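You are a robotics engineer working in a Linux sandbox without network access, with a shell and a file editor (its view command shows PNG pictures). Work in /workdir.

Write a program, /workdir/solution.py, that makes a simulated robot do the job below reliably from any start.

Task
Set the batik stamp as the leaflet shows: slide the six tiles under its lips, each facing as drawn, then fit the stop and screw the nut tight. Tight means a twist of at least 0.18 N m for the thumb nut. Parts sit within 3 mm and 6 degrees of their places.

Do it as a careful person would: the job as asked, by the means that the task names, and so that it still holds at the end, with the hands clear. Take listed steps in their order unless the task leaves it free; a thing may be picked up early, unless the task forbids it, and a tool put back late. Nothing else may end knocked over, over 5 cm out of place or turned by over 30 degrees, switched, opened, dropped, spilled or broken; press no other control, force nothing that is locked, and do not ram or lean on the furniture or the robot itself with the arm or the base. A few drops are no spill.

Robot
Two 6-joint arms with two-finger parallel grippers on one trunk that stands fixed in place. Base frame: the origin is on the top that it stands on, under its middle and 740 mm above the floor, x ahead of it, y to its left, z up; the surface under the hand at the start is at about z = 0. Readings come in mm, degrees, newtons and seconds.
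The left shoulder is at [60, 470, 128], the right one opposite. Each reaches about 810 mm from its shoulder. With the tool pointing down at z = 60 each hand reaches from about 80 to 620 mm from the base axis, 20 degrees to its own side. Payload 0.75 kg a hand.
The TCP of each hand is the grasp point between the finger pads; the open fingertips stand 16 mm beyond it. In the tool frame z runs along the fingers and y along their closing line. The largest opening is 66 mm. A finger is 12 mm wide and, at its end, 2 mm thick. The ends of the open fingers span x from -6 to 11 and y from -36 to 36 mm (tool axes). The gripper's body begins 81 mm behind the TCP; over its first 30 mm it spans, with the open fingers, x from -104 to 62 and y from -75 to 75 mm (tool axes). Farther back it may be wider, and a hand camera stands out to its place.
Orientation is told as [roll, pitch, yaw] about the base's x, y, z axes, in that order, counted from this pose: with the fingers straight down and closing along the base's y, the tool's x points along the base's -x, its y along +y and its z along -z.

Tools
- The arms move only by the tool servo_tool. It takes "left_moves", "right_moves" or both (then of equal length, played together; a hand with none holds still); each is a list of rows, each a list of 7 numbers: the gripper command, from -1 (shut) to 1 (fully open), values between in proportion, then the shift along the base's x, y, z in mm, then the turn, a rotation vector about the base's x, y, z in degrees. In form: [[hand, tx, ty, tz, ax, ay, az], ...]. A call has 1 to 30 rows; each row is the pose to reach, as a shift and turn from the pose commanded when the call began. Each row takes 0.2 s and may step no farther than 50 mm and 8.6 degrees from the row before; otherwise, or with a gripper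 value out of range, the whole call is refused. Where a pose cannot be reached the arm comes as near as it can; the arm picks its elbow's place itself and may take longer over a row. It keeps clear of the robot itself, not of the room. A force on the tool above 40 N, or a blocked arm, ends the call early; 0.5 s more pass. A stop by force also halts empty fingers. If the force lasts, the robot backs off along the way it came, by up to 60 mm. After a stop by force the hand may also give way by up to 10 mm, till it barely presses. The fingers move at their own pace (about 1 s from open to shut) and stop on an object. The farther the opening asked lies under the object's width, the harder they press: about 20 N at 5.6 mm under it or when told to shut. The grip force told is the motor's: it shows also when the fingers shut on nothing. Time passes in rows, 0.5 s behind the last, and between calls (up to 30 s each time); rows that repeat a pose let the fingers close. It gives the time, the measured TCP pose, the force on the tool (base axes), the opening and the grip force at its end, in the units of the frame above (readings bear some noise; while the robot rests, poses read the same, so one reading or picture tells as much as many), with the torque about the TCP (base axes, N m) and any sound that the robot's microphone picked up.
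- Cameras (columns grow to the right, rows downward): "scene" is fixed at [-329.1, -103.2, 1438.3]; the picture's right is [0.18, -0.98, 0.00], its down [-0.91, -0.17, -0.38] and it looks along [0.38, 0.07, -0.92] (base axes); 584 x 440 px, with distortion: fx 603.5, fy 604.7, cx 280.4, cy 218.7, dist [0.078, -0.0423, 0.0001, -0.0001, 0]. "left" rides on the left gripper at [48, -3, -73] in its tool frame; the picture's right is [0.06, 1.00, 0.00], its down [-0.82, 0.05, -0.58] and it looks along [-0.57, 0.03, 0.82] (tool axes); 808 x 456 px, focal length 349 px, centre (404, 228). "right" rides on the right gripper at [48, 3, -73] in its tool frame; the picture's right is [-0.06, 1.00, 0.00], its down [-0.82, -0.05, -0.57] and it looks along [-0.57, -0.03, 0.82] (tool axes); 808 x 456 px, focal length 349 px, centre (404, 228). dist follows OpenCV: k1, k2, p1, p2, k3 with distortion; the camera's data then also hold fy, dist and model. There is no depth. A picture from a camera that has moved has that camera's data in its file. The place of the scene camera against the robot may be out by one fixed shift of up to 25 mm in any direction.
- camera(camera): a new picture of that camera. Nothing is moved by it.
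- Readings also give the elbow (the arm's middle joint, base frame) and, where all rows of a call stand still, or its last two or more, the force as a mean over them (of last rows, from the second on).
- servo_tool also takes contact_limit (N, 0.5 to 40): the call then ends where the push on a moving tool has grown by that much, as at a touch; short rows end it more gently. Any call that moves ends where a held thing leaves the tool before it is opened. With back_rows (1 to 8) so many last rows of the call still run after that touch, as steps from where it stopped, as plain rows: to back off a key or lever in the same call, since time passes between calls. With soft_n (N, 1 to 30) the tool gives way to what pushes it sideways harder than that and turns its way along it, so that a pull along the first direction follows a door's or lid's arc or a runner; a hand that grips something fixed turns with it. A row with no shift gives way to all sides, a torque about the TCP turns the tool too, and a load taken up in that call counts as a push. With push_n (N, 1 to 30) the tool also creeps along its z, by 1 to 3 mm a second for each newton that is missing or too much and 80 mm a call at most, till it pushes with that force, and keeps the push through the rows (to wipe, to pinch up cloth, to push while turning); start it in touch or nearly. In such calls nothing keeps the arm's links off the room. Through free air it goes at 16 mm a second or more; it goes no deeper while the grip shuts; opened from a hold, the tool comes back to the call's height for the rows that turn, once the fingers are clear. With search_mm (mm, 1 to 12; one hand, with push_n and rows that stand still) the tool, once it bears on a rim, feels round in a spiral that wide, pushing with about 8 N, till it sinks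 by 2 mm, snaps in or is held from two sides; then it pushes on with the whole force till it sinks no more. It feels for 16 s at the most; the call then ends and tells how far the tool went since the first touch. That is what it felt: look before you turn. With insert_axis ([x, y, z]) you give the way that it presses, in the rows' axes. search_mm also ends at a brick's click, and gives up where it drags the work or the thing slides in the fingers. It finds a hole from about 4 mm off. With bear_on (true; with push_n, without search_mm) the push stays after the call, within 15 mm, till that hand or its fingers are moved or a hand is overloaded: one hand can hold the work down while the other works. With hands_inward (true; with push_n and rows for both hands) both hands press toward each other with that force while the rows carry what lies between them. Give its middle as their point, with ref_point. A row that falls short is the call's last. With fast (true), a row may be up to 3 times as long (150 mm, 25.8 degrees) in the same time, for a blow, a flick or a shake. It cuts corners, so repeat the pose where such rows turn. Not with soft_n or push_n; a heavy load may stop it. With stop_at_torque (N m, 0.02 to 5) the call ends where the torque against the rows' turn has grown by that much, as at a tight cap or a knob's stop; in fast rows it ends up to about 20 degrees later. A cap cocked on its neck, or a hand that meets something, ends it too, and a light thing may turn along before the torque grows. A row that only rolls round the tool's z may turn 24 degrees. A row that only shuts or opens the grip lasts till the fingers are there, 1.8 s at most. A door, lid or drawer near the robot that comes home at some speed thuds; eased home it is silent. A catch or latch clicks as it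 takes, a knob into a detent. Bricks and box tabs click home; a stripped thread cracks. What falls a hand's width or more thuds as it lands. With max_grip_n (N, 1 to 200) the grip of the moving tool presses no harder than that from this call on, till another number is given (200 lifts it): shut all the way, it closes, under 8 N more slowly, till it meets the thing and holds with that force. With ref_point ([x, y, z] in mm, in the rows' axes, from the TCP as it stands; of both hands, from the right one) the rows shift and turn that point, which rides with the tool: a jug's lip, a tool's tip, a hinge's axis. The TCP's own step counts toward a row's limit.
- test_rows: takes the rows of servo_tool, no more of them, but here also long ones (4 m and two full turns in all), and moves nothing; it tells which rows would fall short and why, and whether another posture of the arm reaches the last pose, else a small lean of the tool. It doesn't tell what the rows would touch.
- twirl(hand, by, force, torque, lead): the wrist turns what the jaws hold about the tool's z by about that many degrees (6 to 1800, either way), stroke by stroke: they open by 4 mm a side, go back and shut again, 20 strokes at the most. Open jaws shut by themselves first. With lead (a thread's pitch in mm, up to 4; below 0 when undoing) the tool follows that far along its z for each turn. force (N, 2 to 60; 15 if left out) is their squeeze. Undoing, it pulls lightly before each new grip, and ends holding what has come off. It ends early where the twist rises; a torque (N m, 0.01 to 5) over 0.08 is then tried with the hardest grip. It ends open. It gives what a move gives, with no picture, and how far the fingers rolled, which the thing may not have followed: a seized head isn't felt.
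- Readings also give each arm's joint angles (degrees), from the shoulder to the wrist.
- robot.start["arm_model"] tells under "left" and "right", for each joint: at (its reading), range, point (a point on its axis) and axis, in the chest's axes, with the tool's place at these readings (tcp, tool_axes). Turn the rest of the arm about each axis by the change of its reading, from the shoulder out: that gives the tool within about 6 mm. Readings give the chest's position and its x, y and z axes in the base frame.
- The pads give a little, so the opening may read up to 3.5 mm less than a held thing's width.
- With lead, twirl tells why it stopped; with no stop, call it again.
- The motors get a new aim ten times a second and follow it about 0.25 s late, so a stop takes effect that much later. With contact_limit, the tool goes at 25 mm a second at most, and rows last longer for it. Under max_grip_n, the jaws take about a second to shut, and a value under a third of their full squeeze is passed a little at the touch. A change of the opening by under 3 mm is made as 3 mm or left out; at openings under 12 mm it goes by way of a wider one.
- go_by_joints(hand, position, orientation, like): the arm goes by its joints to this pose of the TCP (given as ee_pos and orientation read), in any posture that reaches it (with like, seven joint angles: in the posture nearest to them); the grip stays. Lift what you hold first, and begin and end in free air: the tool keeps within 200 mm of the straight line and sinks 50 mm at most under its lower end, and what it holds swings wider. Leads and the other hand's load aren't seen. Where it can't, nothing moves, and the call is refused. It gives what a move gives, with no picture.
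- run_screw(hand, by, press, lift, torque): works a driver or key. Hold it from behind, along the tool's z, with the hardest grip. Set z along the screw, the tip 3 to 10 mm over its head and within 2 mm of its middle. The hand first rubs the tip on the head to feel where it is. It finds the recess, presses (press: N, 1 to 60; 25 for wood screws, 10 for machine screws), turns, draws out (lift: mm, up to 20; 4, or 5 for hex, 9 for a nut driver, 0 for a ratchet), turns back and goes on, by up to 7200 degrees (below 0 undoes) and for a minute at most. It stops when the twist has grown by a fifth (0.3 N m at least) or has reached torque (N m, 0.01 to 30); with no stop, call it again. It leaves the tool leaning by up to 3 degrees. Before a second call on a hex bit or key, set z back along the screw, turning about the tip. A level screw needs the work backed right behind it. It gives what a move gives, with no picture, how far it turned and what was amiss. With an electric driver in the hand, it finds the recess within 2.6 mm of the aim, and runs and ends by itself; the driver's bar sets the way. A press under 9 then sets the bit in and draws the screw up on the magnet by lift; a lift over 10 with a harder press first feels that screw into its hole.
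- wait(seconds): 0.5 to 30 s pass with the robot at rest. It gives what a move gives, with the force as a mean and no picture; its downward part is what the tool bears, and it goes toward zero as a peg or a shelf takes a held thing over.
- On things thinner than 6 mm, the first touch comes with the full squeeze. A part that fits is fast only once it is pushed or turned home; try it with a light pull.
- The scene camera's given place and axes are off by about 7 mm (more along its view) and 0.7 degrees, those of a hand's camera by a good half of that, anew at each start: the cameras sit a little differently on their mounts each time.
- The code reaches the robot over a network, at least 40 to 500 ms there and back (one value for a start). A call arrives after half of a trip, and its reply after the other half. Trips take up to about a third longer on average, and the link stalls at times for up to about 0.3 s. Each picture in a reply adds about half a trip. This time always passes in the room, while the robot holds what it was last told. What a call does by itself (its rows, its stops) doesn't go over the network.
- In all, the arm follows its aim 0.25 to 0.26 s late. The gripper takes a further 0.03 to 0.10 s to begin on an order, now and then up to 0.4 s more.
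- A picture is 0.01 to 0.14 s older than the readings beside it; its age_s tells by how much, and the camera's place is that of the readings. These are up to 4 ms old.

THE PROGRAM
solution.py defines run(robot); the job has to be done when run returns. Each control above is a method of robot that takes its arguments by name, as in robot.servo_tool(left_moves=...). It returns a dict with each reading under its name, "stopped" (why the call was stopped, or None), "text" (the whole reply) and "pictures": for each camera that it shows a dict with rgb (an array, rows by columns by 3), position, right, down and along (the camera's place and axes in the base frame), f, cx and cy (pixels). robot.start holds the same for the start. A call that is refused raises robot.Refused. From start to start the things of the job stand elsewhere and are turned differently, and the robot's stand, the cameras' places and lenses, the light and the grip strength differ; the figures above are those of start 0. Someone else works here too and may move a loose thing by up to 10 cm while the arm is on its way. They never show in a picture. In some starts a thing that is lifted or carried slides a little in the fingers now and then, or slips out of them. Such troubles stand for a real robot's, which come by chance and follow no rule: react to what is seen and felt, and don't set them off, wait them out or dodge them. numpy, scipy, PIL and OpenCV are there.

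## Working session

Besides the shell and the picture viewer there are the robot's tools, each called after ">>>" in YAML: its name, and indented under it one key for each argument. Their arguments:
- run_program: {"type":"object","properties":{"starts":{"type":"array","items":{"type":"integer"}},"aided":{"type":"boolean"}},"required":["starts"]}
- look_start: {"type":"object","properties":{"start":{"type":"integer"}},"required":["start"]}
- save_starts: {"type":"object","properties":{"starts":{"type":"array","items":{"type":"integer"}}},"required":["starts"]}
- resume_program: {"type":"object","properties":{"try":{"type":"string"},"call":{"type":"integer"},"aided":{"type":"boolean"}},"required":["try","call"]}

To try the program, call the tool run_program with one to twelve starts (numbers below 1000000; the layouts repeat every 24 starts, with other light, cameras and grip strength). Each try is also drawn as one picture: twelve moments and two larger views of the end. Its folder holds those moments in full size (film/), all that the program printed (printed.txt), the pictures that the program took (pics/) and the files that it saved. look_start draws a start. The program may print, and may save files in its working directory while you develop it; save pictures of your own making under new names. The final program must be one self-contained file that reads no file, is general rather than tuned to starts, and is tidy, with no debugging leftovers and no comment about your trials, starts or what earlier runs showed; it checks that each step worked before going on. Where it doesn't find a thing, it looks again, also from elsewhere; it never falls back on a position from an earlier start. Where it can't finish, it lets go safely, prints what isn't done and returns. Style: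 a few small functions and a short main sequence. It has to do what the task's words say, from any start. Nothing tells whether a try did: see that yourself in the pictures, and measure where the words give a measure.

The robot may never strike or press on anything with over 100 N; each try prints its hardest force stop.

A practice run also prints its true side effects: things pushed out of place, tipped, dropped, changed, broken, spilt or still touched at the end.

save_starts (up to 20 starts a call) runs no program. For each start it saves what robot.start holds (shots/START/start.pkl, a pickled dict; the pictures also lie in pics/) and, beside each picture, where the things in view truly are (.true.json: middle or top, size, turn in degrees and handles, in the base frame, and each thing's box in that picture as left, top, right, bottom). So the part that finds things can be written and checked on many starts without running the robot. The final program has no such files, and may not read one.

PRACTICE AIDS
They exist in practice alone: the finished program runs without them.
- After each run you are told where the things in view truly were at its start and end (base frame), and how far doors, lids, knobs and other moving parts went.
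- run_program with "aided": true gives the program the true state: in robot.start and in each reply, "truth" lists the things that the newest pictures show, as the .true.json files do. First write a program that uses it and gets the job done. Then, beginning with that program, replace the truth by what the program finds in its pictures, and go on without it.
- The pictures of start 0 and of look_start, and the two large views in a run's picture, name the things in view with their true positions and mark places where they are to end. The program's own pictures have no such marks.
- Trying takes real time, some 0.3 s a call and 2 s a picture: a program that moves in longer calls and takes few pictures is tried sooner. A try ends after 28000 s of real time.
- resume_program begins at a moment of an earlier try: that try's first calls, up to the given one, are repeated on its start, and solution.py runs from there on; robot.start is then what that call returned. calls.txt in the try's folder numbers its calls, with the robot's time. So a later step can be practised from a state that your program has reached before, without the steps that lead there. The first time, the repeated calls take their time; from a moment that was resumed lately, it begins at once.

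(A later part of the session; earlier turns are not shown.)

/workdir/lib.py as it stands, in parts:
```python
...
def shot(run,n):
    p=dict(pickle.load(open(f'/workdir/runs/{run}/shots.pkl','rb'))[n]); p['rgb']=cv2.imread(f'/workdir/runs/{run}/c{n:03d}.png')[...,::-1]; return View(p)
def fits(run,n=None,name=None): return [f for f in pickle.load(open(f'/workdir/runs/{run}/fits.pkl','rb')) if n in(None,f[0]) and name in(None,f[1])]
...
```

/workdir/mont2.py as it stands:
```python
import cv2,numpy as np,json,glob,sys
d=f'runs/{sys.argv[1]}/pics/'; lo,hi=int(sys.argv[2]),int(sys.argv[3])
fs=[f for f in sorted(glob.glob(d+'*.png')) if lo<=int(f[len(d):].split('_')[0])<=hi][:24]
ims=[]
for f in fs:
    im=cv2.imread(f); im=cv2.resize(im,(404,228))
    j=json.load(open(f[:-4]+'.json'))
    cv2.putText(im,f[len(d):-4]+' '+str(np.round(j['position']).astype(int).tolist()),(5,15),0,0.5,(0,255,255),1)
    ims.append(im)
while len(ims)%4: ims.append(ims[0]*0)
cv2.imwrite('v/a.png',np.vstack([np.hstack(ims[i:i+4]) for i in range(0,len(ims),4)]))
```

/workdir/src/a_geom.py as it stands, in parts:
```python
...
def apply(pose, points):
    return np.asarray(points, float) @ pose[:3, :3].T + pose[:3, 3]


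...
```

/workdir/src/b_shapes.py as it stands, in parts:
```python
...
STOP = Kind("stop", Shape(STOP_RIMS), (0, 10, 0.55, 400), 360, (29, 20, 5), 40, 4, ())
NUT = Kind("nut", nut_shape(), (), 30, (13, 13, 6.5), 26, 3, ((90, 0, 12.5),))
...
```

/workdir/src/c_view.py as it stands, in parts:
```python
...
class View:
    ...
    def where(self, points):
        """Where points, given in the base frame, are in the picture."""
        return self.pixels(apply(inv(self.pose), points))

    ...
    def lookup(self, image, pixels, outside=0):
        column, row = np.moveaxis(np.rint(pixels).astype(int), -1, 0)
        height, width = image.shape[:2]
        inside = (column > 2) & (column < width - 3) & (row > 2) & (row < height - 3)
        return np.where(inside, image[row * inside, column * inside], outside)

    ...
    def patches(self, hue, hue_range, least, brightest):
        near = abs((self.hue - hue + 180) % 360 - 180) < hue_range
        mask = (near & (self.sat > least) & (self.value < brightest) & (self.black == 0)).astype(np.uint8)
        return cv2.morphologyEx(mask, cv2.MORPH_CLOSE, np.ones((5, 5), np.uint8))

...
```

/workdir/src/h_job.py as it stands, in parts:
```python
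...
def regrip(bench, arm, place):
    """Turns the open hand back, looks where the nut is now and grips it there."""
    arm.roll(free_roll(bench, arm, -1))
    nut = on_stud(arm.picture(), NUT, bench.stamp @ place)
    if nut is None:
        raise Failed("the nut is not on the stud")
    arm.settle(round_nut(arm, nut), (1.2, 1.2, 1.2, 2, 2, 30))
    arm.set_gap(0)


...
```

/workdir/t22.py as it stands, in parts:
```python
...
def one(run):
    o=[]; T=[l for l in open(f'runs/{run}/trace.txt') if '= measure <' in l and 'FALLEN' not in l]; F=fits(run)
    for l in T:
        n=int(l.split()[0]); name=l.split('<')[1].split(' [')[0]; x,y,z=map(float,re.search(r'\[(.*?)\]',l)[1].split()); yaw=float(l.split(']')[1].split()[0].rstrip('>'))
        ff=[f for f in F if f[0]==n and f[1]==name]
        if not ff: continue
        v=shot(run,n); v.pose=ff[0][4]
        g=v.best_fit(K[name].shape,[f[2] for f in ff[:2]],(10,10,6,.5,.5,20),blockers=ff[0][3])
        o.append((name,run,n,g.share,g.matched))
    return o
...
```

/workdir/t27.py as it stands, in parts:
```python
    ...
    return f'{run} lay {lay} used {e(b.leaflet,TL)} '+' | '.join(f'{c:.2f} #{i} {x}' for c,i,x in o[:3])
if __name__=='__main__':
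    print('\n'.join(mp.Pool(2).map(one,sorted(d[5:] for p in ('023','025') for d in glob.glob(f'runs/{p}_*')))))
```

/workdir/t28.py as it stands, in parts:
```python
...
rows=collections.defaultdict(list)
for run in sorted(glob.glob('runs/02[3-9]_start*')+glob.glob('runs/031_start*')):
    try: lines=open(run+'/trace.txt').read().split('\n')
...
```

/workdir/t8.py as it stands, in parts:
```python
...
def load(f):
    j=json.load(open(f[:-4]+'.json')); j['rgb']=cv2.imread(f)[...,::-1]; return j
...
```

>>> run_program:
  starts: [156,157,158,159,160,161,162,163,164,165,166,167]

```text
start 156: the program ran to its end; ended at 919 s after 526 calls; force stops 0; side effects: none; picture: runs/036_start156/film.png
truly, at the start (base frame, mm): shoot tile middle [88.0, 323.0, 15.0], turned -2.0 degrees; flower tile middle [157.0, -324.0, 15.0], turned -28.0 degrees; fish tile middle [262.0, 154.0, 15.0], turned -94.0 degrees; fish tile middle [22.0, -230.0, 15.0], turned -83.0 degrees; flower tile middle [25.0, 216.0, 15.0], turned 95.0 degrees; shoot tile middle [277.0, 256.0, 15.0], turned 141.0 degrees; end stop middle [287.0, -436.0, 5.0], turned -175.0 degrees; thumb nut middle [58.0, -170.0, 7.0], turned 40.0 degrees; leaflet middle [348.0, -109.0, 133.0], turned -102.0 degrees; stamp back middle [140.0, 0.0, 49.0], turned -90.0 degrees
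truly, at the end (base frame, mm): shoot tile middle [140.0, -48.0, 81.0], turned 90.0 degrees; flower tile middle [140.0, 72.0, 81.0], turned -90.0 degrees; fish tile middle [140.0, 12.0, 81.0], turned 90.0 degrees; fish tile middle [140.0, 42.0, 81.0], turned -90.0 degrees; flower tile middle [140.0, -18.0, 81.0], turned 90.0 degrees; shoot tile middle [140.0, 102.0, 81.0], turned -90.0 degrees; end stop middle [139.0, -93.0, 71.0], turned -90.0 degrees; thumb nut middle [140.0, -105.0, 82.0], turned 54.0 degrees; leaflet middle [348.0, -109.0, 133.0], turned -102.0 degrees
Trouble in fit_stop: no free way for the right arm

start 157: the program ran to its end; ended at 995 s after 535 calls; force stops 0; side effects: none; picture: runs/036_start157/film.png
truly, at the start (base frame, mm): shoot tile middle [72.0, 72.0, 15.0], turned -97.0 degrees; flower tile middle [196.0, -406.0, 15.0], turned -163.0 degrees; fish tile middle [179.0, 219.0, 15.0], turned -170.0 degrees; fish tile middle [247.0, -297.0, 15.0], turned 151.0 degrees; flower tile middle [162.0, 84.0, 15.0], turned 79.0 degrees; shoot tile middle [240.0, -59.0, 15.0], turned 6.0 degrees; end stop middle [34.0, -244.0, 5.0], turned 112.0 degrees; thumb nut middle [238.0, -130.0, 7.0], turned 116.0 degrees; leaflet middle [396.0, -84.0, 133.0], turned -91.0 degrees; stamp back middle [140.0, -100.0, 49.0], turned -90.0 degrees
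truly, at the end (base frame, mm): shoot tile middle [140.0, -148.0, 81.0], turned 90.0 degrees; flower tile middle [140.0, -28.0, 81.0], turned -90.0 degrees; fish tile middle [140.0, -88.0, 81.0], turned 90.0 degrees; fish tile middle [140.0, -58.0, 81.0], turned -90.0 degrees; flower tile middle [140.0, -118.0, 81.0], turned 90.0 degrees; shoot tile middle [140.0, 2.0, 81.0], turned -90.0 degrees; end stop middle [140.0, -193.0, 71.0], turned -90.0 degrees; thumb nut middle [140.0, -205.0, 82.0], turned 19.0 degrees; stamp back middle [140.0, -100.0, 49.0], turned -90.0 degrees; leaflet middle [396.0, -84.0, 133.0], turned -91.0 degrees
Trouble in set_tile: the left arm did not get there (stopped in row 11 (left hand): the held thing left the tool; the commanded pose is now the measured one)

start 158: the program ran to its end; ended at 941 s after 509 calls; force stops 0; side effects: none; picture: runs/036_start158/film.png
truly, at the start (base frame, mm): shoot tile middle [75.0, 233.0, 15.0], turned 14.0 degrees; flower tile middle [191.0, -266.0, 15.0], turned -145.0 degrees; fish tile middle [274.0, 81.0, 15.0], turned -143.0 degrees; fish tile middle [282.0, -32.0, 15.0], turned -157.0 degrees; flower tile middle [144.0, 337.0, 15.0], turned -142.0 degrees; shoot tile middle [56.0, 80.0, 15.0], turned 103.0 degrees; end stop middle [84.0, -223.0, 5.0], turned 79.0 degrees; thumb nut middle [153.0, -168.0, 7.0], turned 58.0 degrees
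truly, at the end (base frame, mm): shoot tile middle [141.0, -48.0, 81.0], turned 90.0 degrees; flower tile middle [141.0, 72.0, 81.0], turned -90.0 degrees; fish tile middle [141.0, 12.0, 81.0], turned 90.0 degrees; fish tile middle [140.0, 42.0, 81.0], turned -90.0 degrees; flower tile middle [141.0, -18.0, 81.0], turned -90.0 degrees; shoot tile middle [141.0, 102.0, 81.0], turned -90.0 degrees; end stop middle [141.0, -92.0, 71.0], turned -90.0 degrees; thumb nut middle [140.0, -105.0, 82.0], turned 51.0 degrees

start 159: the program ran to its end; ended at 974 s after 526 calls; force stops 0; side effects: none; picture: runs/036_start159/film.png
truly, at the start (base frame, mm): shoot tile middle [247.0, 56.0, 15.0], turned 30.0 degrees; flower tile middle [167.0, -165.0, 15.0], turned -86.0 degrees; fish tile middle [197.0, 310.0, 15.0], turned -56.0 degrees; fish tile middle [13.0, -290.0, 15.0], turned 116.0 degrees; flower tile middle [116.0, 331.0, 15.0], turned -123.0 degrees; shoot tile middle [188.0, 243.0, 15.0], turned 114.0 degrees; end stop middle [55.0, -180.0, 5.0], turned -73.0 degrees
truly, at the end (base frame, mm): shoot tile middle [140.0, 102.0, 81.0], turned -90.0 degrees; flower tile middle [140.0, 72.0, 81.0], turned -90.0 degrees; fish tile middle [140.0, 12.0, 81.0], turned 90.0 degrees; fish tile middle [140.0, 42.0, 81.0], turned -90.0 degrees; flower tile middle [140.0, -18.0, 81.0], turned 90.0 degrees; shoot tile middle [140.0, -48.0, 81.0], turned 90.0 degrees; end stop middle [140.0, -93.0, 71.0], turned -90.0 degrees; thumb nut middle [140.0, -105.0, 82.0], turned 79.0 degrees
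Trouble in set_tile: the right arm did not get there (stopped in row 6 (right hand): the held thing left the tool; the commanded pose is now the measured one)

start 160: the program ran to its end; ended at 761 s after 454 calls; force stops 0; side effects: none; picture: runs/036_start160/film.png
truly, at the start (base frame, mm): shoot tile middle [91.0, 134.0, 15.0], turned 108.0 degrees; flower tile middle [96.0, -282.0, 15.0], turned -66.0 degrees; fish tile middle [163.0, 303.0, 15.0], turned 165.0 degrees; fish tile middle [223.0, -168.0, 15.0], turned 166.0 degrees; flower tile middle [217.0, 212.0, 15.0], turned -128.0 degrees; shoot tile middle [221.0, -6.0, 15.0], turned -29.0 degrees; end stop middle [272.0, -250.0, 5.0], turned -96.0 degrees; thumb nut middle [-47.0, -138.0, 7.0], turned 24.0 degrees; leaflet middle [421.0, -26.0, 133.0], turned -87.0 degrees; stamp back middle [140.0, -100.0, 49.0], turned -90.0 degrees
truly, at the end (base frame, mm): shoot tile middle [140.0, -148.0, 81.0], turned 90.0 degrees; flower tile middle [140.0, -28.0, 81.0], turned -90.0 degrees; fish tile middle [140.0, -88.0, 81.0], turned 90.0 degrees; fish tile middle [140.0, -58.0, 81.0], turned -90.0 degrees; flower tile middle [140.0, -118.0, 81.0], turned -90.0 degrees; shoot tile middle [140.0, 2.0, 81.0], turned -90.0 degrees; end stop middle [140.0, -193.0, 71.0], turned -90.0 degrees; thumb nut middle [140.0, -205.0, 82.0], turned -40.0 degrees; stamp back middle [140.0, -100.0, 49.0], turned -90.0 degrees

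start 161: the program ran to its end; ended at 953 s after 515 calls; force stops 0; side effects: none; picture: runs/036_start161/film.png
truly, at the start (base frame, mm): shoot tile middle [159.0, 173.0, 15.0], turned 169.0 degrees; flower tile middle [48.0, -95.0, 15.0], turned -21.0 degrees; fish tile middle [218.0, 48.0, 15.0], turned -78.0 degrees; fish tile middle [171.0, -313.0, 15.0], turned 127.0 degrees; flower tile middle [155.0, 320.0, 15.0], turned -94.0 degrees; shoot tile middle [-19.0, 235.0, 15.0], turned -134.0 degrees; end stop middle [17.0, -193.0, 5.0], turned 173.0 degrees; thumb nut middle [148.0, -214.0, 7.0], turned -173.0 degrees; leaflet middle [426.0, 110.0, 133.0], turned -97.0 degrees; stamp back middle [140.0, 0.0, 49.0], turned -90.0 degrees
truly, at the end (base frame, mm): shoot tile middle [140.0, 102.0, 81.0], turned -90.0 degrees; flower tile middle [140.0, 72.0, 81.0], turned 90.0 degrees; fish tile middle [140.0, 12.0, 81.0], turned 90.0 degrees; fish tile middle [140.0, 42.0, 81.0], turned -90.0 degrees; flower tile middle [140.0, -18.0, 81.0], turned -90.0 degrees; shoot tile middle [140.0, -48.0, 81.0], turned 90.0 degrees; end stop middle [140.0, -92.0, 71.0], turned -90.0 degrees; thumb nut middle [140.0, -105.0, 82.0], turned -159.0 degrees

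start 162: the program ran to its end; ended at 1034 s after 502 calls; force stops 0; side effects: none; picture: runs/036_start162/film.png
truly, at the start (base frame, mm): shoot tile middle [37.0, 223.0, 15.0], turned 122.0 degrees; flower tile middle [126.0, -85.0, 15.0], turned 8.0 degrees; fish tile middle [40.0, 140.0, 15.0], turned 65.0 degrees; fish tile middle [161.0, -177.0, 15.0], turned -113.0 degrees; flower tile middle [263.0, 31.0, 15.0], turned 9.0 degrees; shoot tile middle [165.0, 347.0, 15.0], turned -165.0 degrees; end stop middle [78.0, -216.0, 5.0], turned 136.0 degrees; thumb nut middle [-7.0, -191.0, 7.0], turned -5.0 degrees; leaflet middle [441.0, 116.0, 133.0], turned -85.0 degrees
truly, at the end (base frame, mm): shoot tile middle [140.0, 202.0, 81.0], turned -90.0 degrees; flower tile middle [140.0, 172.0, 81.0], turned 90.0 degrees; fish tile middle [140.0, 112.0, 81.0], turned 90.0 degrees; fish tile middle [140.0, 142.0, 81.0], turned -90.0 degrees; flower tile middle [140.0, 82.0, 81.0], turned 90.0 degrees; shoot tile middle [140.0, 52.0, 81.0], turned 90.0 degrees; end stop middle [140.0, 6.0, 71.0], turned -89.0 degrees; thumb nut middle [140.0, -5.0, 82.0], turned -38.0 degrees; stamp back middle [140.0, 100.0, 49.0], turned -90.0 degrees

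start 163: the program ran to its end; ended at 727 s after 440 calls; force stops 0; side effects: none; picture: runs/036_start163/film.png
truly, at the start (base frame, mm): shoot tile middle [110.0, 207.0, 15.0], turned -69.0 degrees; flower tile middle [19.0, -95.0, 15.0], turned 125.0 degrees; fish tile middle [39.0, 190.0, 15.0], turned 112.0 degrees; fish tile middle [77.0, -317.0, 15.0], turned -76.0 degrees; flower tile middle [221.0, 377.0, 15.0], turned -22.0 degrees; shoot tile middle [242.0, 80.0, 15.0], turned -91.0 degrees; end stop middle [105.0, -197.0, 5.0], turned -26.0 degrees; thumb nut middle [201.0, -309.0, 7.0], turned -99.0 degrees
truly, at the end (base frame, mm): shoot tile middle [140.0, -48.0, 81.0], turned 90.0 degrees; flower tile middle [140.0, 72.0, 81.0], turned -90.0 degrees; fish tile middle [140.0, 12.0, 81.0], turned 90.0 degrees; fish tile middle [140.0, 42.0, 81.0], turned -90.0 degrees; flower tile middle [140.0, -18.0, 81.0], turned -90.0 degrees; shoot tile middle [140.0, 102.0, 81.0], turned -90.0 degrees; end stop middle [139.0, -92.0, 71.0], turned -90.0 degrees; thumb nut middle [140.0, -105.0, 82.0], turned -70.0 degrees

start 164: the program ran to its end; ended at 957 s after 495 calls; force stops 0; side effects: none; picture: runs/036_start164/film.png
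truly, at the start (base frame, mm): shoot tile middle [211.0, 168.0, 15.0], turned 132.0 degrees; flower tile middle [199.0, -303.0, 15.0], turned -110.0 degrees; fish tile middle [-3.0, 313.0, 15.0], turned -10.0 degrees; fish tile middle [269.0, -70.0, 15.0], turned -166.0 degrees; flower tile middle [99.0, 209.0, 15.0], turned -156.0 degrees; shoot tile middle [80.0, 327.0, 15.0], turned -110.0 degrees; end stop middle [248.0, -187.0, 5.0], turned -129.0 degrees; thumb nut middle [11.0, -237.0, 7.0], turned -3.0 degrees; leaflet middle [443.0, 29.0, 133.0], turned -87.0 degrees
truly, at the end (base frame, mm): shoot tile middle [140.0, 102.0, 81.0], turned -90.0 degrees; flower tile middle [140.0, 72.0, 81.0], turned -90.0 degrees; fish tile middle [140.0, 12.0, 81.0], turned 90.0 degrees; fish tile middle [140.0, 42.0, 81.0], turned -90.0 degrees; flower tile middle [140.0, -18.0, 81.0], turned -90.0 degrees; shoot tile middle [140.0, -48.0, 81.0], turned 90.0 degrees; end stop middle [140.0, -92.0, 71.0], turned -90.0 degrees; thumb nut middle [140.0, -105.0, 82.0], turned -44.0 degrees

start 165: the program ran to its end; ended at 917 s after 527 calls; force stops 0; side effects: none; picture: runs/036_start165/film.png
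truly, at the start (base frame, mm): shoot tile middle [220.0, 190.0, 15.0], turned 156.0 degrees; flower tile middle [346.0, -198.0, 15.0], turned -115.0 degrees; fish tile middle [44.0, 223.0, 15.0], turned 63.0 degrees; fish tile middle [119.0, -314.0, 15.0], turned -130.0 degrees; flower tile middle [118.0, 173.0, 15.0], turned 18.0 degrees; shoot tile middle [34.0, 135.0, 15.0], turned 14.0 degrees; end stop middle [125.0, -197.0, 5.0], turned -139.0 degrees; thumb nut middle [239.0, -4.0, 7.0], turned 48.0 degrees; leaflet middle [419.0, 82.0, 133.0], turned -98.0 degrees
truly, at the end (base frame, mm): shoot tile middle [140.0, -48.0, 81.0], turned 90.0 degrees; flower tile middle [140.0, 72.0, 81.0], turned 90.0 degrees; fish tile middle [140.0, 12.0, 81.0], turned 90.0 degrees; fish tile middle [140.0, 42.0, 81.0], turned -90.0 degrees; flower tile middle [140.0, -18.0, 81.0], turned -90.0 degrees; shoot tile middle [140.0, 102.0, 81.0], turned -90.0 degrees; end stop middle [140.0, -92.0, 71.0], turned -90.0 degrees; thumb nut middle [140.0, -105.0, 82.0], turned -9.0 degrees
Trouble in set_tile: the right arm did not get there (stopped in row 7 (right hand): the held thing left the tool; the commanded pose is now the measured one)

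start 166: the program ran to its end; ended at 956 s after 443 calls; force stops 0; side effects: none; picture: runs/036_start166/film.png
truly, at the start (base frame, mm): shoot tile middle [238.0, 18.0, 15.0], turned -42.0 degrees; flower tile middle [164.0, -301.0, 15.0], turned -76.0 degrees; fish tile middle [160.0, 286.0, 15.0], turned 37.0 degrees; fish tile middle [2.0, -284.0, 15.0], turned 31.0 degrees; flower tile middle [259.0, 192.0, 15.0], turned 143.0 degrees; shoot tile middle [267.0, 276.0, 15.0], turned -72.0 degrees; end stop middle [221.0, -117.0, 5.0], turned 122.0 degrees; thumb nut middle [35.0, -185.0, 7.0], turned 40.0 degrees
truly, at the end (base frame, mm): shoot tile middle [140.0, 102.0, 81.0], turned -90.0 degrees; flower tile middle [140.0, 72.0, 81.0], turned -90.0 degrees; fish tile middle [140.0, 12.0, 81.0], turned 90.0 degrees; fish tile middle [140.0, 42.0, 81.0], turned -90.0 degrees; flower tile middle [140.0, -18.0, 81.0], turned 90.0 degrees; shoot tile middle [140.0, -48.0, 81.0], turned 90.0 degrees; end stop middle [140.0, -94.0, 71.0], turned -89.0 degrees; thumb nut middle [140.0, -105.0, 82.0], turned 21.0 degrees; leaflet middle [401.0, -98.0, 133.0], turned -93.0 degrees

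start 167: the program ran to its end; ended at 899 s after 445 calls; force stops 0; side effects: none; picture: runs/036_start167/film.png
truly, at the start (base frame, mm): shoot tile middle [222.0, -72.0, 15.0], turned -124.0 degrees; flower tile middle [254.0, -212.0, 15.0], turned 172.0 degrees; fish tile middle [-7.0, 264.0, 15.0], turned 77.0 degrees; fish tile middle [46.0, -198.0, 15.0], turned -122.0 degrees; flower tile middle [231.0, 14.0, 15.0], turned 147.0 degrees; shoot tile middle [208.0, 114.0, 15.0], turned 79.0 degrees; end stop middle [62.0, -318.0, 5.0], turned 43.0 degrees; thumb nut middle [230.0, -343.0, 7.0], turned -18.0 degrees; leaflet middle [444.0, -108.0, 133.0], turned -73.0 degrees; stamp back middle [140.0, -100.0, 49.0], turned -90.0 degrees
truly, at the end (base frame, mm): shoot tile middle [140.0, 2.0, 81.0], turned -90.0 degrees; flower tile middle [140.0, -28.0, 81.0], turned -90.0 degrees; fish tile middle [140.0, -88.0, 81.0], turned 90.0 degrees; fish tile middle [140.0, -58.0, 81.0], turned -90.0 degrees; flower tile middle [140.0, -118.0, 81.0], turned 90.0 degrees; shoot tile middle [140.0, -148.0, 81.0], turned 90.0 degrees; end stop middle [139.0, -193.0, 71.0], turned -90.0 degrees; thumb nut middle [140.0, -205.0, 82.0], turned -11.0 degrees; stamp back middle [140.0, -100.0, 49.0], turned -90.0 degrees
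```

>>> run_program:
  starts: [168,169,170,171,172,173,174,175,176,177,178,179]

```text
start 168: the program ran to its end; ended at 907 s after 549 calls; force stops 0; side effects: none; picture: runs/037_start168/film.png
truly, at the start (base frame, mm): shoot tile middle [65.0, 247.0, 15.0], turned -8.0 degrees; flower tile middle [240.0, 226.0, 15.0], turned -4.0 degrees; fish tile middle [290.0, 484.0, 15.0], turned 5.0 degrees; fish tile middle [128.0, -95.0, 15.0], turned 3.0 degrees; flower tile middle [203.0, 298.0, 15.0], turned 169.0 degrees; shoot tile middle [107.0, 317.0, 15.0], turned -168.0 degrees; end stop middle [359.0, -185.0, 5.0], turned -108.0 degrees; thumb nut middle [274.0, 50.0, 7.0], turned -84.0 degrees; leaflet middle [423.0, 192.0, 133.0], turned -84.0 degrees; stamp back middle [140.0, 100.0, 49.0], turned -90.0 degrees
truly, at the end (base frame, mm): shoot tile middle [139.0, 52.0, 81.0], turned 90.0 degrees; flower tile middle [139.0, 82.0, 81.0], turned -90.0 degrees; fish tile middle [139.0, 112.0, 81.0], turned 90.0 degrees; fish tile middle [139.0, 142.0, 81.0], turned -90.0 degrees; flower tile middle [139.0, 172.0, 81.0], turned 90.0 degrees; shoot tile middle [139.0, 202.0, 81.0], turned -90.0 degrees; end stop middle [140.0, 7.0, 71.0], turned -90.0 degrees; thumb nut middle [140.0, -5.0, 82.0], turned -69.0 degrees; leaflet middle [423.0, 192.0, 133.0], turned -84.0 degrees; stamp back middle [140.0, 100.0, 49.0], turned -90.0 degrees

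start 169: the program ran to its end; ended at 816 s after 474 calls; force stops 0; side effects: none; picture: runs/037_start169/film.png
truly, at the start (base frame, mm): shoot tile middle [235.0, -65.0, 15.0], turned -3.0 degrees; flower tile middle [44.0, -175.0, 15.0], turned 35.0 degrees; fish tile middle [205.0, 114.0, 15.0], turned 74.0 degrees; fish tile middle [240.0, -172.0, 15.0], turned -93.0 degrees; flower tile middle [183.0, 264.0, 15.0], turned -146.0 degrees; shoot tile middle [339.0, 185.0, 15.0], turned -48.0 degrees; end stop middle [354.0, -401.0, 5.0], turned -134.0 degrees; thumb nut middle [259.0, -338.0, 7.0], turned 62.0 degrees; leaflet middle [400.0, -100.0, 133.0], turned -92.0 degrees; stamp back middle [140.0, -100.0, 49.0], turned -90.0 degrees
truly, at the end (base frame, mm): shoot tile middle [140.0, 2.0, 81.0], turned -90.0 degrees; flower tile middle [140.0, -28.0, 81.0], turned 90.0 degrees; fish tile middle [140.0, -88.0, 81.0], turned 90.0 degrees; fish tile middle [140.0, -58.0, 81.0], turned -90.0 degrees; flower tile middle [140.0, -118.0, 81.0], turned -90.0 degrees; shoot tile middle [139.0, -148.0, 81.0], turned 90.0 degrees; end stop middle [140.0, -194.0, 71.0], turned -90.0 degrees; thumb nut middle [140.0, -205.0, 82.0], turned 79.0 degrees; stamp back middle [140.0, -100.0, 49.0], turned -90.0 degrees; leaflet middle [400.0, -100.0, 133.0], turned -92.0 degrees

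start 170: the program ran to its end; ended at 1122 s after 591 calls; force stops 0; side effects: none; picture: runs/037_start170/film.png
truly, at the start (base frame, mm): shoot tile middle [479.0, -56.0, 15.0], turned -144.0 degrees; flower tile middle [477.0, 297.0, 15.0], turned 166.0 degrees; fish tile middle [356.0, -127.0, 15.0], turned -156.0 degrees; fish tile middle [202.0, 369.0, 15.0], turned 108.0 degrees; flower tile middle [550.0, -190.0, 15.0], turned -121.0 degrees; shoot tile middle [516.0, -121.0, 15.0], turned -128.0 degrees; end stop middle [477.0, 175.0, 5.0], turned -20.0 degrees; thumb nut middle [352.0, 457.0, 7.0], turned 87.0 degrees; leaflet middle [174.0, 6.0, 133.0], turned 86.0 degrees; stamp back middle [360.0, 100.0, 49.0], turned 90.0 degrees
truly, at the end (base frame, mm): shoot tile middle [359.0, -1.0, 81.0], turned 90.0 degrees; flower tile middle [359.0, 29.0, 81.0], turned 90.0 degrees; fish tile middle [359.0, 89.0, 81.0], turned -90.0 degrees; fish tile middle [359.0, 59.0, 81.0], turned 90.0 degrees; flower tile middle [359.0, 119.0, 81.0], turned -90.0 degrees; shoot tile middle [359.0, 149.0, 81.0], turned -90.0 degrees; end stop middle [359.0, 193.0, 71.0], turned 90.0 degrees; thumb nut middle [360.0, 206.0, 82.0], turned -10.0 degrees; stamp back middle [360.0, 101.0, 49.0], turned 90.0 degrees
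Trouble in set_tile: the fish tile is not in the fingers as it was

start 171: the program ran to its end; ended at 929 s after 504 calls; force stops 0; side effects: none; picture: runs/037_start171/film.png
truly, at the start (base frame, mm): shoot tile middle [225.0, 336.0, 15.0], turned 15.0 degrees; flower tile middle [279.0, -211.0, 15.0], turned 9.0 degrees; fish tile middle [53.0, 162.0, 15.0], turned 156.0 degrees; fish tile middle [104.0, -112.0, 15.0], turned 42.0 degrees; flower tile middle [98.0, 270.0, 15.0], turned 20.0 degrees; shoot tile middle [221.0, 209.0, 15.0], turned 169.0 degrees; end stop middle [257.0, 39.0, 5.0], turned -62.0 degrees; thumb nut middle [188.0, -98.0, 7.0], turned -30.0 degrees; leaflet middle [421.0, 112.0, 133.0], turned -94.0 degrees; stamp back middle [140.0, 100.0, 49.0], turned -90.0 degrees
truly, at the end (base frame, mm): shoot tile middle [140.0, 52.0, 81.0], turned 90.0 degrees; flower tile middle [140.0, 172.0, 81.0], turned 90.0 degrees; fish tile middle [140.0, 112.0, 81.0], turned 90.0 degrees; fish tile middle [140.0, 142.0, 81.0], turned -90.0 degrees; flower tile middle [140.0, 82.0, 81.0], turned 90.0 degrees; shoot tile middle [140.0, 202.0, 81.0], turned -90.0 degrees; end stop middle [140.0, 7.0, 71.0], turned -90.0 degrees; thumb nut middle [140.0, -5.0, 82.0], turned -10.0 degrees; stamp back middle [140.0, 100.0, 49.0], turned -90.0 degrees; leaflet middle [421.0, 112.0, 133.0], turned -94.0 degrees

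start 172: the program ran to its end; ended at 832 s after 477 calls; force stops 0; side effects: none; picture: runs/037_start172/film.png
truly, at the start (base frame, mm): shoot tile middle [260.0, -259.0, 15.0], turned -124.0 degrees; flower tile middle [262.0, 193.0, 15.0], turned -84.0 degrees; fish tile middle [288.0, -402.0, 15.0], turned 28.0 degrees; fish tile middle [-2.0, 268.0, 15.0], turned 51.0 degrees; flower tile middle [121.0, -227.0, 15.0], turned -66.0 degrees; shoot tile middle [-19.0, -163.0, 15.0], turned -1.0 degrees; end stop middle [9.0, 139.0, 5.0], turned -30.0 degrees; thumb nut middle [201.0, 340.0, 7.0], turned -146.0 degrees
truly, at the end (base frame, mm): shoot tile middle [111.0, -2.0, 81.0], turned -90.0 degrees; flower tile middle [110.0, -122.0, 81.0], turned -90.0 degrees; fish tile middle [110.0, -62.0, 81.0], turned -90.0 degrees; fish tile middle [110.0, -92.0, 81.0], turned 90.0 degrees; flower tile middle [110.0, -32.0, 81.0], turned -90.0 degrees; shoot tile middle [110.0, -152.0, 81.0], turned 90.0 degrees; end stop middle [9.0, 139.0, 5.0], turned -30.0 degrees; thumb nut middle [110.0, 55.0, 82.0], turned -180.0 degrees

start 173: the program ran to its end; ended at 847 s after 458 calls; force stops 0; side effects: none; picture: runs/037_start173/film.png
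truly, at the start (base frame, mm): shoot tile middle [133.0, 163.0, 15.0], turned 64.0 degrees; flower tile middle [10.0, -146.0, 15.0], turned -166.0 degrees; fish tile middle [287.0, -103.0, 15.0], turned -51.0 degrees; fish tile middle [285.0, -230.0, 15.0], turned 160.0 degrees; flower tile middle [96.0, 103.0, 15.0], turned 60.0 degrees; shoot tile middle [-34.0, 152.0, 15.0], turned 157.0 degrees; end stop middle [32.0, -320.0, 5.0], turned 68.0 degrees; thumb nut middle [68.0, -160.0, 7.0], turned 23.0 degrees; leaflet middle [444.0, -149.0, 133.0], turned -85.0 degrees; stamp back middle [140.0, -100.0, 49.0], turned -90.0 degrees
truly, at the end (base frame, mm): shoot tile middle [140.0, -148.0, 81.0], turned 90.0 degrees; flower tile middle [140.0, -28.0, 81.0], turned -90.0 degrees; fish tile middle [140.0, -88.0, 81.0], turned 90.0 degrees; fish tile middle [140.0, -58.0, 81.0], turned -90.0 degrees; flower tile middle [140.0, -118.0, 81.0], turned 90.0 degrees; shoot tile middle [140.0, 2.0, 81.0], turned -90.0 degrees; end stop middle [139.0, -193.0, 71.0], turned -90.0 degrees; thumb nut middle [140.0, -205.0, 82.0], turned 113.0 degrees; stamp back middle [140.0, -100.0, 49.0], turned -90.0 degrees; leaflet middle [444.0, -149.0, 133.0], turned -85.0 degrees

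start 174: the program ran to its end; ended at 2222 s after 1100 calls; force stops 0; side effects: none; picture: runs/037_start174/film.png
truly, at the start (base frame, mm): shoot tile middle [213.0, -3.0, 15.0], turned -35.0 degrees; flower tile middle [192.0, -403.0, 15.0], turned 66.0 degrees; fish tile middle [109.0, 119.0, 15.0], turned -104.0 degrees; fish tile middle [108.0, -307.0, 15.0], turned 44.0 degrees; flower tile middle [193.0, 143.0, 15.0], turned -109.0 degrees; shoot tile middle [230.0, 223.0, 15.0], turned 7.0 degrees; end stop middle [23.0, -317.0, 5.0], turned 159.0 degrees; thumb nut middle [80.0, -215.0, 7.0], turned -55.0 degrees; leaflet middle [426.0, -133.0, 133.0], turned -91.0 degrees; stamp back middle [140.0, -50.0, 49.0], turned -90.0 degrees
truly, at the end (base frame, mm): shoot tile middle [140.0, 52.0, 81.0], turned -90.0 degrees; flower tile middle [140.0, 22.0, 81.0], turned 90.0 degrees; fish tile middle [140.0, -38.0, 81.0], turned 90.0 degrees; fish tile middle [140.0, -8.0, 81.0], turned -90.0 degrees; flower tile middle [140.0, -68.0, 81.0], turned -90.0 degrees; shoot tile middle [140.0, -99.0, 81.0], turned 90.0 degrees; end stop middle [140.0, -143.0, 71.0], turned -91.0 degrees; thumb nut middle [140.0, -155.0, 82.0], turned -43.0 degrees; leaflet middle [426.0, -133.0, 133.0], turned -91.0 degrees
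Trouble in set_tile: the shoot tile can't be grasped
Trouble in set_tile: the right arm did not get there (stopped in row 10 (right hand): the held thing left the tool; the commanded pose is now the measured one)
Trouble in set_tile: the right arm did not get there (stopped in row 9 (right hand): the held thing left the tool; the commanded pose is now the measured one)
Trouble in set_tile: the right arm did not get there (stopped in row 6 (right hand): the held thing left the tool; the commanded pose is now the measured one)
Trouble in set_tile: the right arm did not get there (stopped in row 6 (right hand): the held thing left the tool; the commanded pose is now the measured one)
Trouble in set_tile: the shoot tile could not be picked up
Trouble in set_tile: the right arm did not get there (stopped in row 16 (right hand): the held thing left the tool; the commanded pose is now the measured one)
Trouble in set_tile: the right arm did not get there (stopped in row 7 (right hand): the held thing left the tool; the commanded pose is now the measured one)
Trouble in fit_stop: the stamp was not seen from close by

start 175: the program ran to its end; ended at 872 s after 514 calls; force stops 0; side effects: none; picture: runs/037_start175/film.png
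truly, at the start (base frame, mm): shoot tile middle [244.0, 337.0, 15.0], turned 104.0 degrees; flower tile middle [265.0, -231.0, 15.0], turned -159.0 degrees; fish tile middle [216.0, 77.0, 15.0], turned 156.0 degrees; fish tile middle [49.0, -180.0, 15.0], turned -72.0 degrees; flower tile middle [18.0, 241.0, 15.0], turned 126.0 degrees; shoot tile middle [-19.0, 178.0, 15.0], turned 154.0 degrees; end stop middle [156.0, -350.0, 5.0], turned 148.0 degrees; thumb nut middle [131.0, -190.0, 7.0], turned 88.0 degrees; leaflet middle [427.0, 56.0, 133.0], turned -87.0 degrees
truly, at the end (base frame, mm): shoot tile middle [140.0, -48.0, 81.0], turned 90.0 degrees; flower tile middle [140.0, 72.0, 81.0], turned -90.0 degrees; fish tile middle [140.0, 12.0, 81.0], turned 90.0 degrees; fish tile middle [140.0, 42.0, 81.0], turned -90.0 degrees; flower tile middle [140.0, -18.0, 81.0], turned 90.0 degrees; shoot tile middle [140.0, 102.0, 81.0], turned -90.0 degrees; end stop middle [140.0, -94.0, 71.0], turned -90.0 degrees; thumb nut middle [140.0, -105.0, 82.0], turned 84.0 degrees
Trouble in screw_nut: the right arm did not get there (stopped in row 3 (right hand): the held thing left the tool; the commanded pose is now the measured one)

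start 176: the program ran to its end; ended at 818 s after 481 calls; force stops 0; side effects: none; picture: runs/037_start176/film.png
truly, at the start (base frame, mm): shoot tile middle [274.0, 132.0, 15.0], turned -89.0 degrees; flower tile middle [22.0, -306.0, 15.0], turned -167.0 degrees; fish tile middle [11.0, 235.0, 15.0], turned -58.0 degrees; fish tile middle [150.0, -115.0, 15.0], turned -118.0 degrees; flower tile middle [109.0, 297.0, 15.0], turned 74.0 degrees; shoot tile middle [192.0, 271.0, 15.0], turned -76.0 degrees; end stop middle [141.0, -225.0, 5.0], turned -125.0 degrees; thumb nut middle [240.0, -80.0, 7.0], turned -133.0 degrees; leaflet middle [446.0, 104.0, 133.0], turned -82.0 degrees
truly, at the end (base frame, mm): shoot tile middle [140.0, 202.0, 81.0], turned -90.0 degrees; flower tile middle [140.0, 172.0, 81.0], turned -90.0 degrees; fish tile middle [140.0, 112.0, 81.0], turned 90.0 degrees; fish tile middle [140.0, 142.0, 81.0], turned -90.0 degrees; flower tile middle [140.0, 82.0, 81.0], turned 90.0 degrees; shoot tile middle [140.0, 52.0, 81.0], turned 90.0 degrees; end stop middle [140.0, 7.0, 71.0], turned -89.0 degrees; thumb nut middle [140.0, -5.0, 82.0], turned -127.0 degrees; stamp back middle [140.0, 100.0, 49.0], turned -90.0 degrees

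start 177: the program ran to its end; ended at 848 s after 466 calls; force stops 0; side effects: none; picture: runs/037_start177/film.png
truly, at the start (base frame, mm): shoot tile middle [99.0, 271.0, 15.0], turned 29.0 degrees; flower tile middle [220.0, -143.0, 15.0], turned -104.0 degrees; fish tile middle [99.0, 144.0, 15.0], turned -156.0 degrees; fish tile middle [248.0, -300.0, 15.0], turned -44.0 degrees; flower tile middle [259.0, 47.0, 15.0], turned -68.0 degrees; shoot tile middle [30.0, 174.0, 15.0], turned -142.0 degrees; end stop middle [233.0, -69.0, 5.0], turned -84.0 degrees; thumb nut middle [87.0, -294.0, 7.0], turned -20.0 degrees; leaflet middle [419.0, -54.0, 133.0], turned -95.0 degrees
truly, at the end (base frame, mm): shoot tile middle [140.0, -148.0, 81.0], turned 90.0 degrees; flower tile middle [140.0, -28.0, 81.0], turned -90.0 degrees; fish tile middle [140.0, -88.0, 81.0], turned 90.0 degrees; fish tile middle [140.0, -58.0, 81.0], turned -90.0 degrees; flower tile middle [140.0, -118.0, 81.0], turned -90.0 degrees; shoot tile middle [140.0, 2.0, 81.0], turned -90.0 degrees; end stop middle [140.0, -192.0, 71.0], turned -90.0 degrees; thumb nut middle [140.0, -205.0, 82.0], turned -8.0 degrees; stamp back middle [140.0, -100.0, 49.0], turned -90.0 degrees

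start 178: the program ran to its end; ended at 908 s after 491 calls; force stops 0; side effects: none; picture: runs/037_start178/film.png
truly, at the start (base frame, mm): shoot tile middle [151.0, 212.0, 15.0], turned -138.0 degrees; flower tile middle [218.0, -257.0, 15.0], turned 116.0 degrees; fish tile middle [217.0, -9.0, 15.0], turned 63.0 degrees; fish tile middle [233.0, -180.0, 15.0], turned 8.0 degrees; flower tile middle [138.0, 303.0, 15.0], turned 1.0 degrees; shoot tile middle [223.0, 118.0, 15.0], turned -85.0 degrees; end stop middle [410.0, -379.0, 5.0], turned -175.0 degrees; thumb nut middle [46.0, -302.0, 7.0], turned -44.0 degrees; stamp back middle [140.0, -100.0, 49.0], turned -90.0 degrees; leaflet middle [441.0, -79.0, 133.0], turned -81.0 degrees
truly, at the end (base frame, mm): shoot tile middle [140.0, -149.0, 81.0], turned 90.0 degrees; flower tile middle [140.0, -28.0, 81.0], turned 90.0 degrees; fish tile middle [139.0, -89.0, 81.0], turned 90.0 degrees; fish tile middle [139.0, -59.0, 81.0], turned -90.0 degrees; flower tile middle [140.0, -119.0, 81.0], turned 90.0 degrees; shoot tile middle [140.0, 2.0, 81.0], turned -90.0 degrees; end stop middle [140.0, -193.0, 71.0], turned -90.0 degrees; thumb nut middle [140.0, -205.0, 82.0], turned -40.0 degrees; stamp back middle [140.0, -100.0, 49.0], turned -90.0 degrees

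start 179: the program ran to its end; ended at 1110 s after 526 calls; force stops 0; side effects: none; picture: runs/037_start179/film.png
truly, at the start (base frame, mm): shoot tile middle [224.0, -74.0, 15.0], turned 108.0 degrees; flower tile middle [200.0, -327.0, 15.0], turned -64.0 degrees; fish tile middle [178.0, 324.0, 15.0], turned -13.0 degrees; fish tile middle [195.0, -249.0, 15.0], turned 4.0 degrees; flower tile middle [130.0, 172.0, 15.0], turned 58.0 degrees; shoot tile middle [254.0, 142.0, 15.0], turned 4.0 degrees; end stop middle [276.0, -225.0, 5.0], turned 95.0 degrees; thumb nut middle [-7.0, -315.0, 7.0], turned 24.0 degrees; leaflet middle [413.0, 24.0, 133.0], turned -91.0 degrees; stamp back middle [140.0, 0.0, 49.0], turned -90.0 degrees
truly, at the end (base frame, mm): shoot tile middle [140.0, 102.0, 81.0], turned -90.0 degrees; flower tile middle [140.0, 72.0, 81.0], turned -90.0 degrees; fish tile middle [140.0, 12.0, 81.0], turned 90.0 degrees; fish tile middle [140.0, 42.0, 81.0], turned -90.0 degrees; flower tile middle [140.0, -18.0, 81.0], turned 90.0 degrees; shoot tile middle [140.0, -48.0, 81.0], turned 90.0 degrees; end stop middle [140.0, -92.0, 71.0], turned -90.0 degrees; thumb nut middle [140.0, -105.0, 82.0], turned -40.0 degrees
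```

View /workdir/runs/037_start172/film.png

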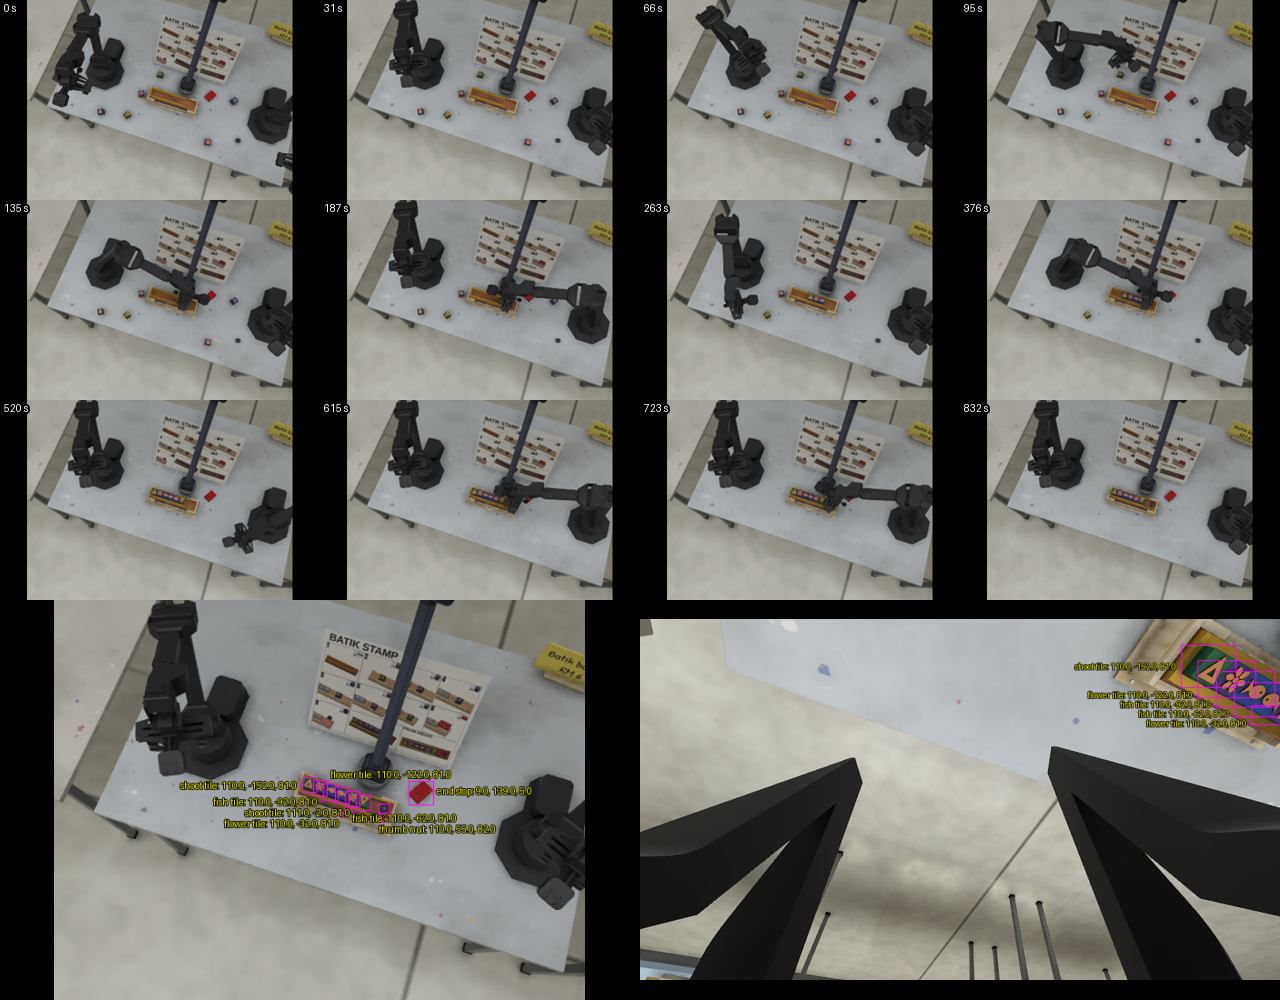

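```bash
cd /workdir; ls runs/037_start172/pics | grep png | tail -30 | tr '\n' ' '; python mont2.py 037_start172 385 600
```

```text
296_right.png 299_right.png 314_right.png 320_left.png 330_left.png 333_left.png 336_left.png 339_left.png 343_left.png 349_left.png 352_left.png 355_left.png 358_left.png 366_left.png 369_left.png 376_left.png 380_left.png 389_left.png 401_left.png 413_left.png 423_left.png 435_left.png 445_left.png 456_left.png 467_left.png 478_left.png 488_left.png 500_left.png 510_left.png 529_left.png 
```

View /workdir/v/a.png

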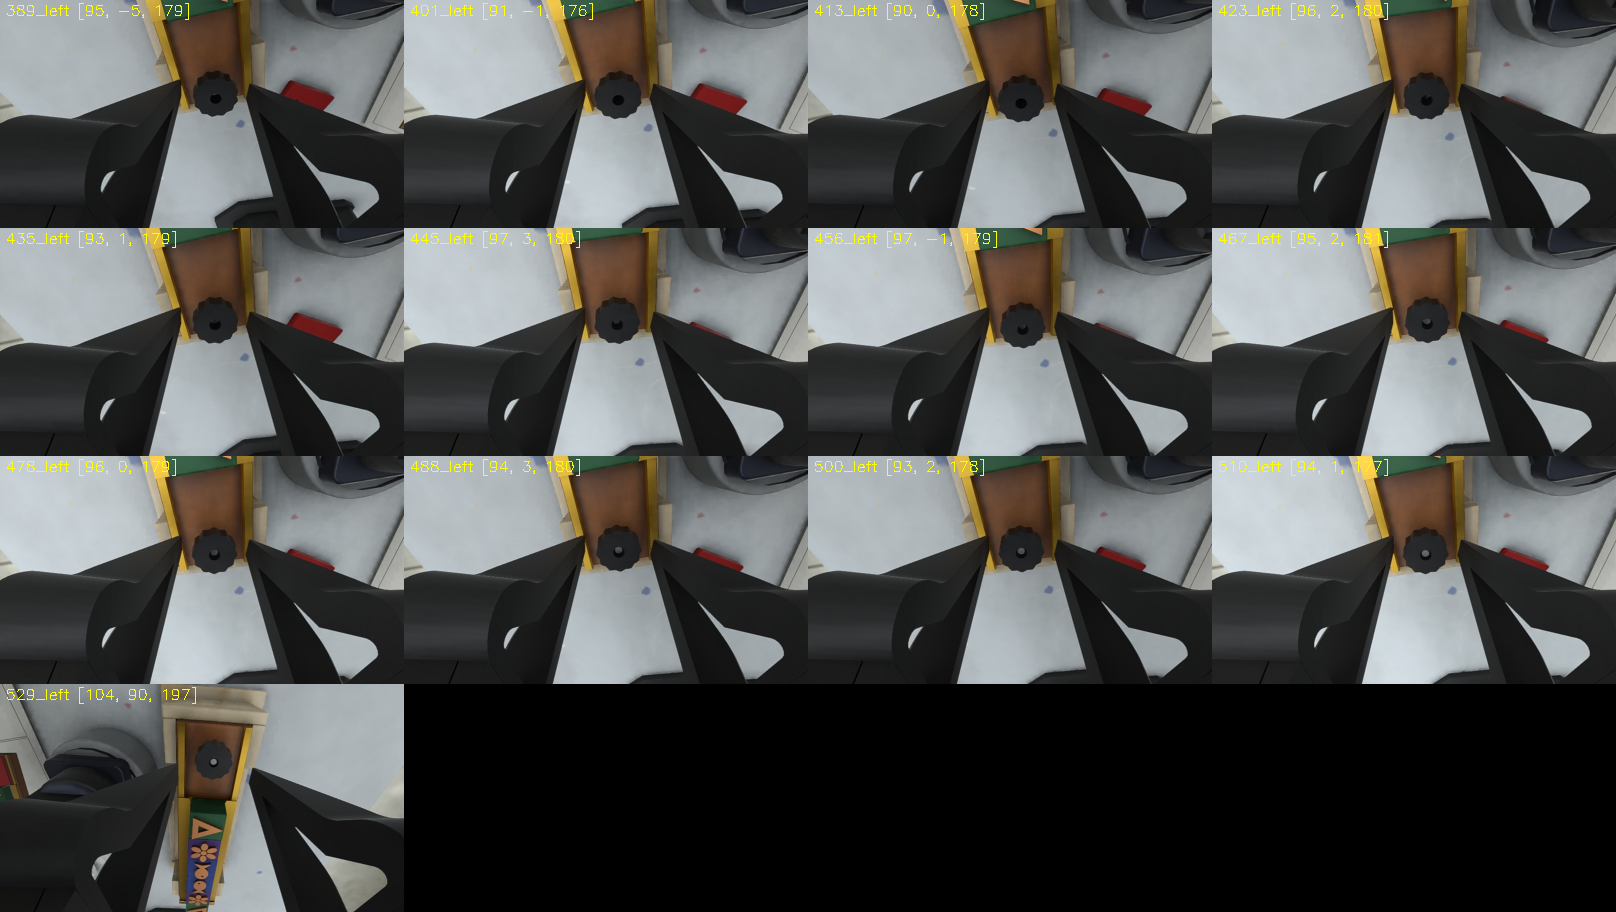

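```bash
cd /workdir; cat > t29.py <<'E'
from lib import *
import re,collections,os
from multiprocessing import Pool
def colour_share(v,kind,pose):
    mask=v.patches(*kind.colour) if kind.colour else v.black
    x,y,z=kind.half
    pts=[(0.6*x*a,0.6*y*b,2*z) for a in(-1,-.5,0,.5,1) for b in(-1,1)]
    px=v.where(apply(pose,pts))
    return v.lookup(mask,px).mean(), np.median((v.lookup(v.hue,px)+180)%360-180)
def one(run):
    out=[]
    try: lines=open(f'runs/{run}/trace.txt').read().split('\n'); F=fits(run)
    except Exception: return out
    for i,l in enumerate(lines):
        if '= on_stud' in l:
            n=int(l.split()[0]); f=[f for f in F if f[0]==n and f[1] in('stop','nut')]
            m=re.search(r'fit (\w+) <fit (\d+) ([\d.]+)',lines[i-1])
            if not f or not m: continue
            f=f[-1]; v=shot(run,n); v.pose=f[4]; kind=STOP if f[1]=='stop' else NUT
            out.append((kind.name,'None' not in l,float(m[3]),*colour_share(v,kind,f[4]@f[2]),run,n))
    return out
if __name__=='__main__':
    runs=[os.path.basename(r) for r in sorted(glob.glob('runs/02[3-9]_start*')+glob.glob('runs/03[15]_start*'))]
    R=[r for o in Pool(6).map(one,runs) for r in o]
    for name in('stop','nut'):
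        for there in(False,True):
            a=np.array([r[2:5] for r in R if r[0]==name and r[1]==there])
            print(name,there,len(a),*(f'\n   {t} {np.percentile(a[:,k],[0,2,50,98,100])}' for k,t in enumerate(('share','colour','hue'))))
    print([r for r in R if r[1] and r[3]<0.7]); print([r for r in R if not r[1] and r[3]>0.2])
E
python t29.py
python - <<'E'
import sys; sys.path.insert(0,'/workdir')
from t29 import *
d='runs/037_start172/pics/'
for n in (343,349,352):
    p=json.load(open(d+f'{n}_left.json')); p['rgb']=cv2.imread(d+f'{n}_left.png')[...,::-1]; print(n,p['position'])
E
python mont2.py 037_start172 330 385
```

```text
stop False 68 
   share [ 0.30  0.30  0.32  0.47  0.49] 
   colour [ 0.00  0.00  0.00  0.00  0.00] 
   hue [ 21.00  21.09  21.96  22.83  22.88]
stop True 57 
   share [ 0.77  0.78  0.90  0.96  0.96] 
   colour [ 1.00  1.00  1.00  1.00  1.00] 
   hue [-0.62 -0.50  0.18  0.95  1.00]
nut False 75 
   share [ 0.00  0.00  0.03  0.86  0.96] 
   colour [ 0.00  0.00  0.00  1.00  1.00] 
   hue [-18.96  -3.81   0.25   0.97  16.81]
nut True 478 
   share [ 0.68  0.74  0.85  0.94  0.97] 
   colour [ 0.90  1.00  1.00  1.00  1.00] 
   hue [-132.41 -113.53   -8.77   25.69   40.84]
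[]
[('nut', False, 0.96, np.float64(1.0), np.float32(-3.1507568), '025_start100', 515), ('nut', False, 0.85, np.float64(1.0), np.float32(16.807243), '025_start100', 577), ('nut', False, 0.87, np.float64(1.0), np.float32(-18.96402), '025_start100', 646), ('nut', False, 0.81, np.float64(1.0), np.float32(-4.4138184), '025_start100', 657)]
343 [103.8, 29.3, 167.6]
349 [103.6, 83.0, 191.9]
352 [103.4, 90.8, 205.1]
```

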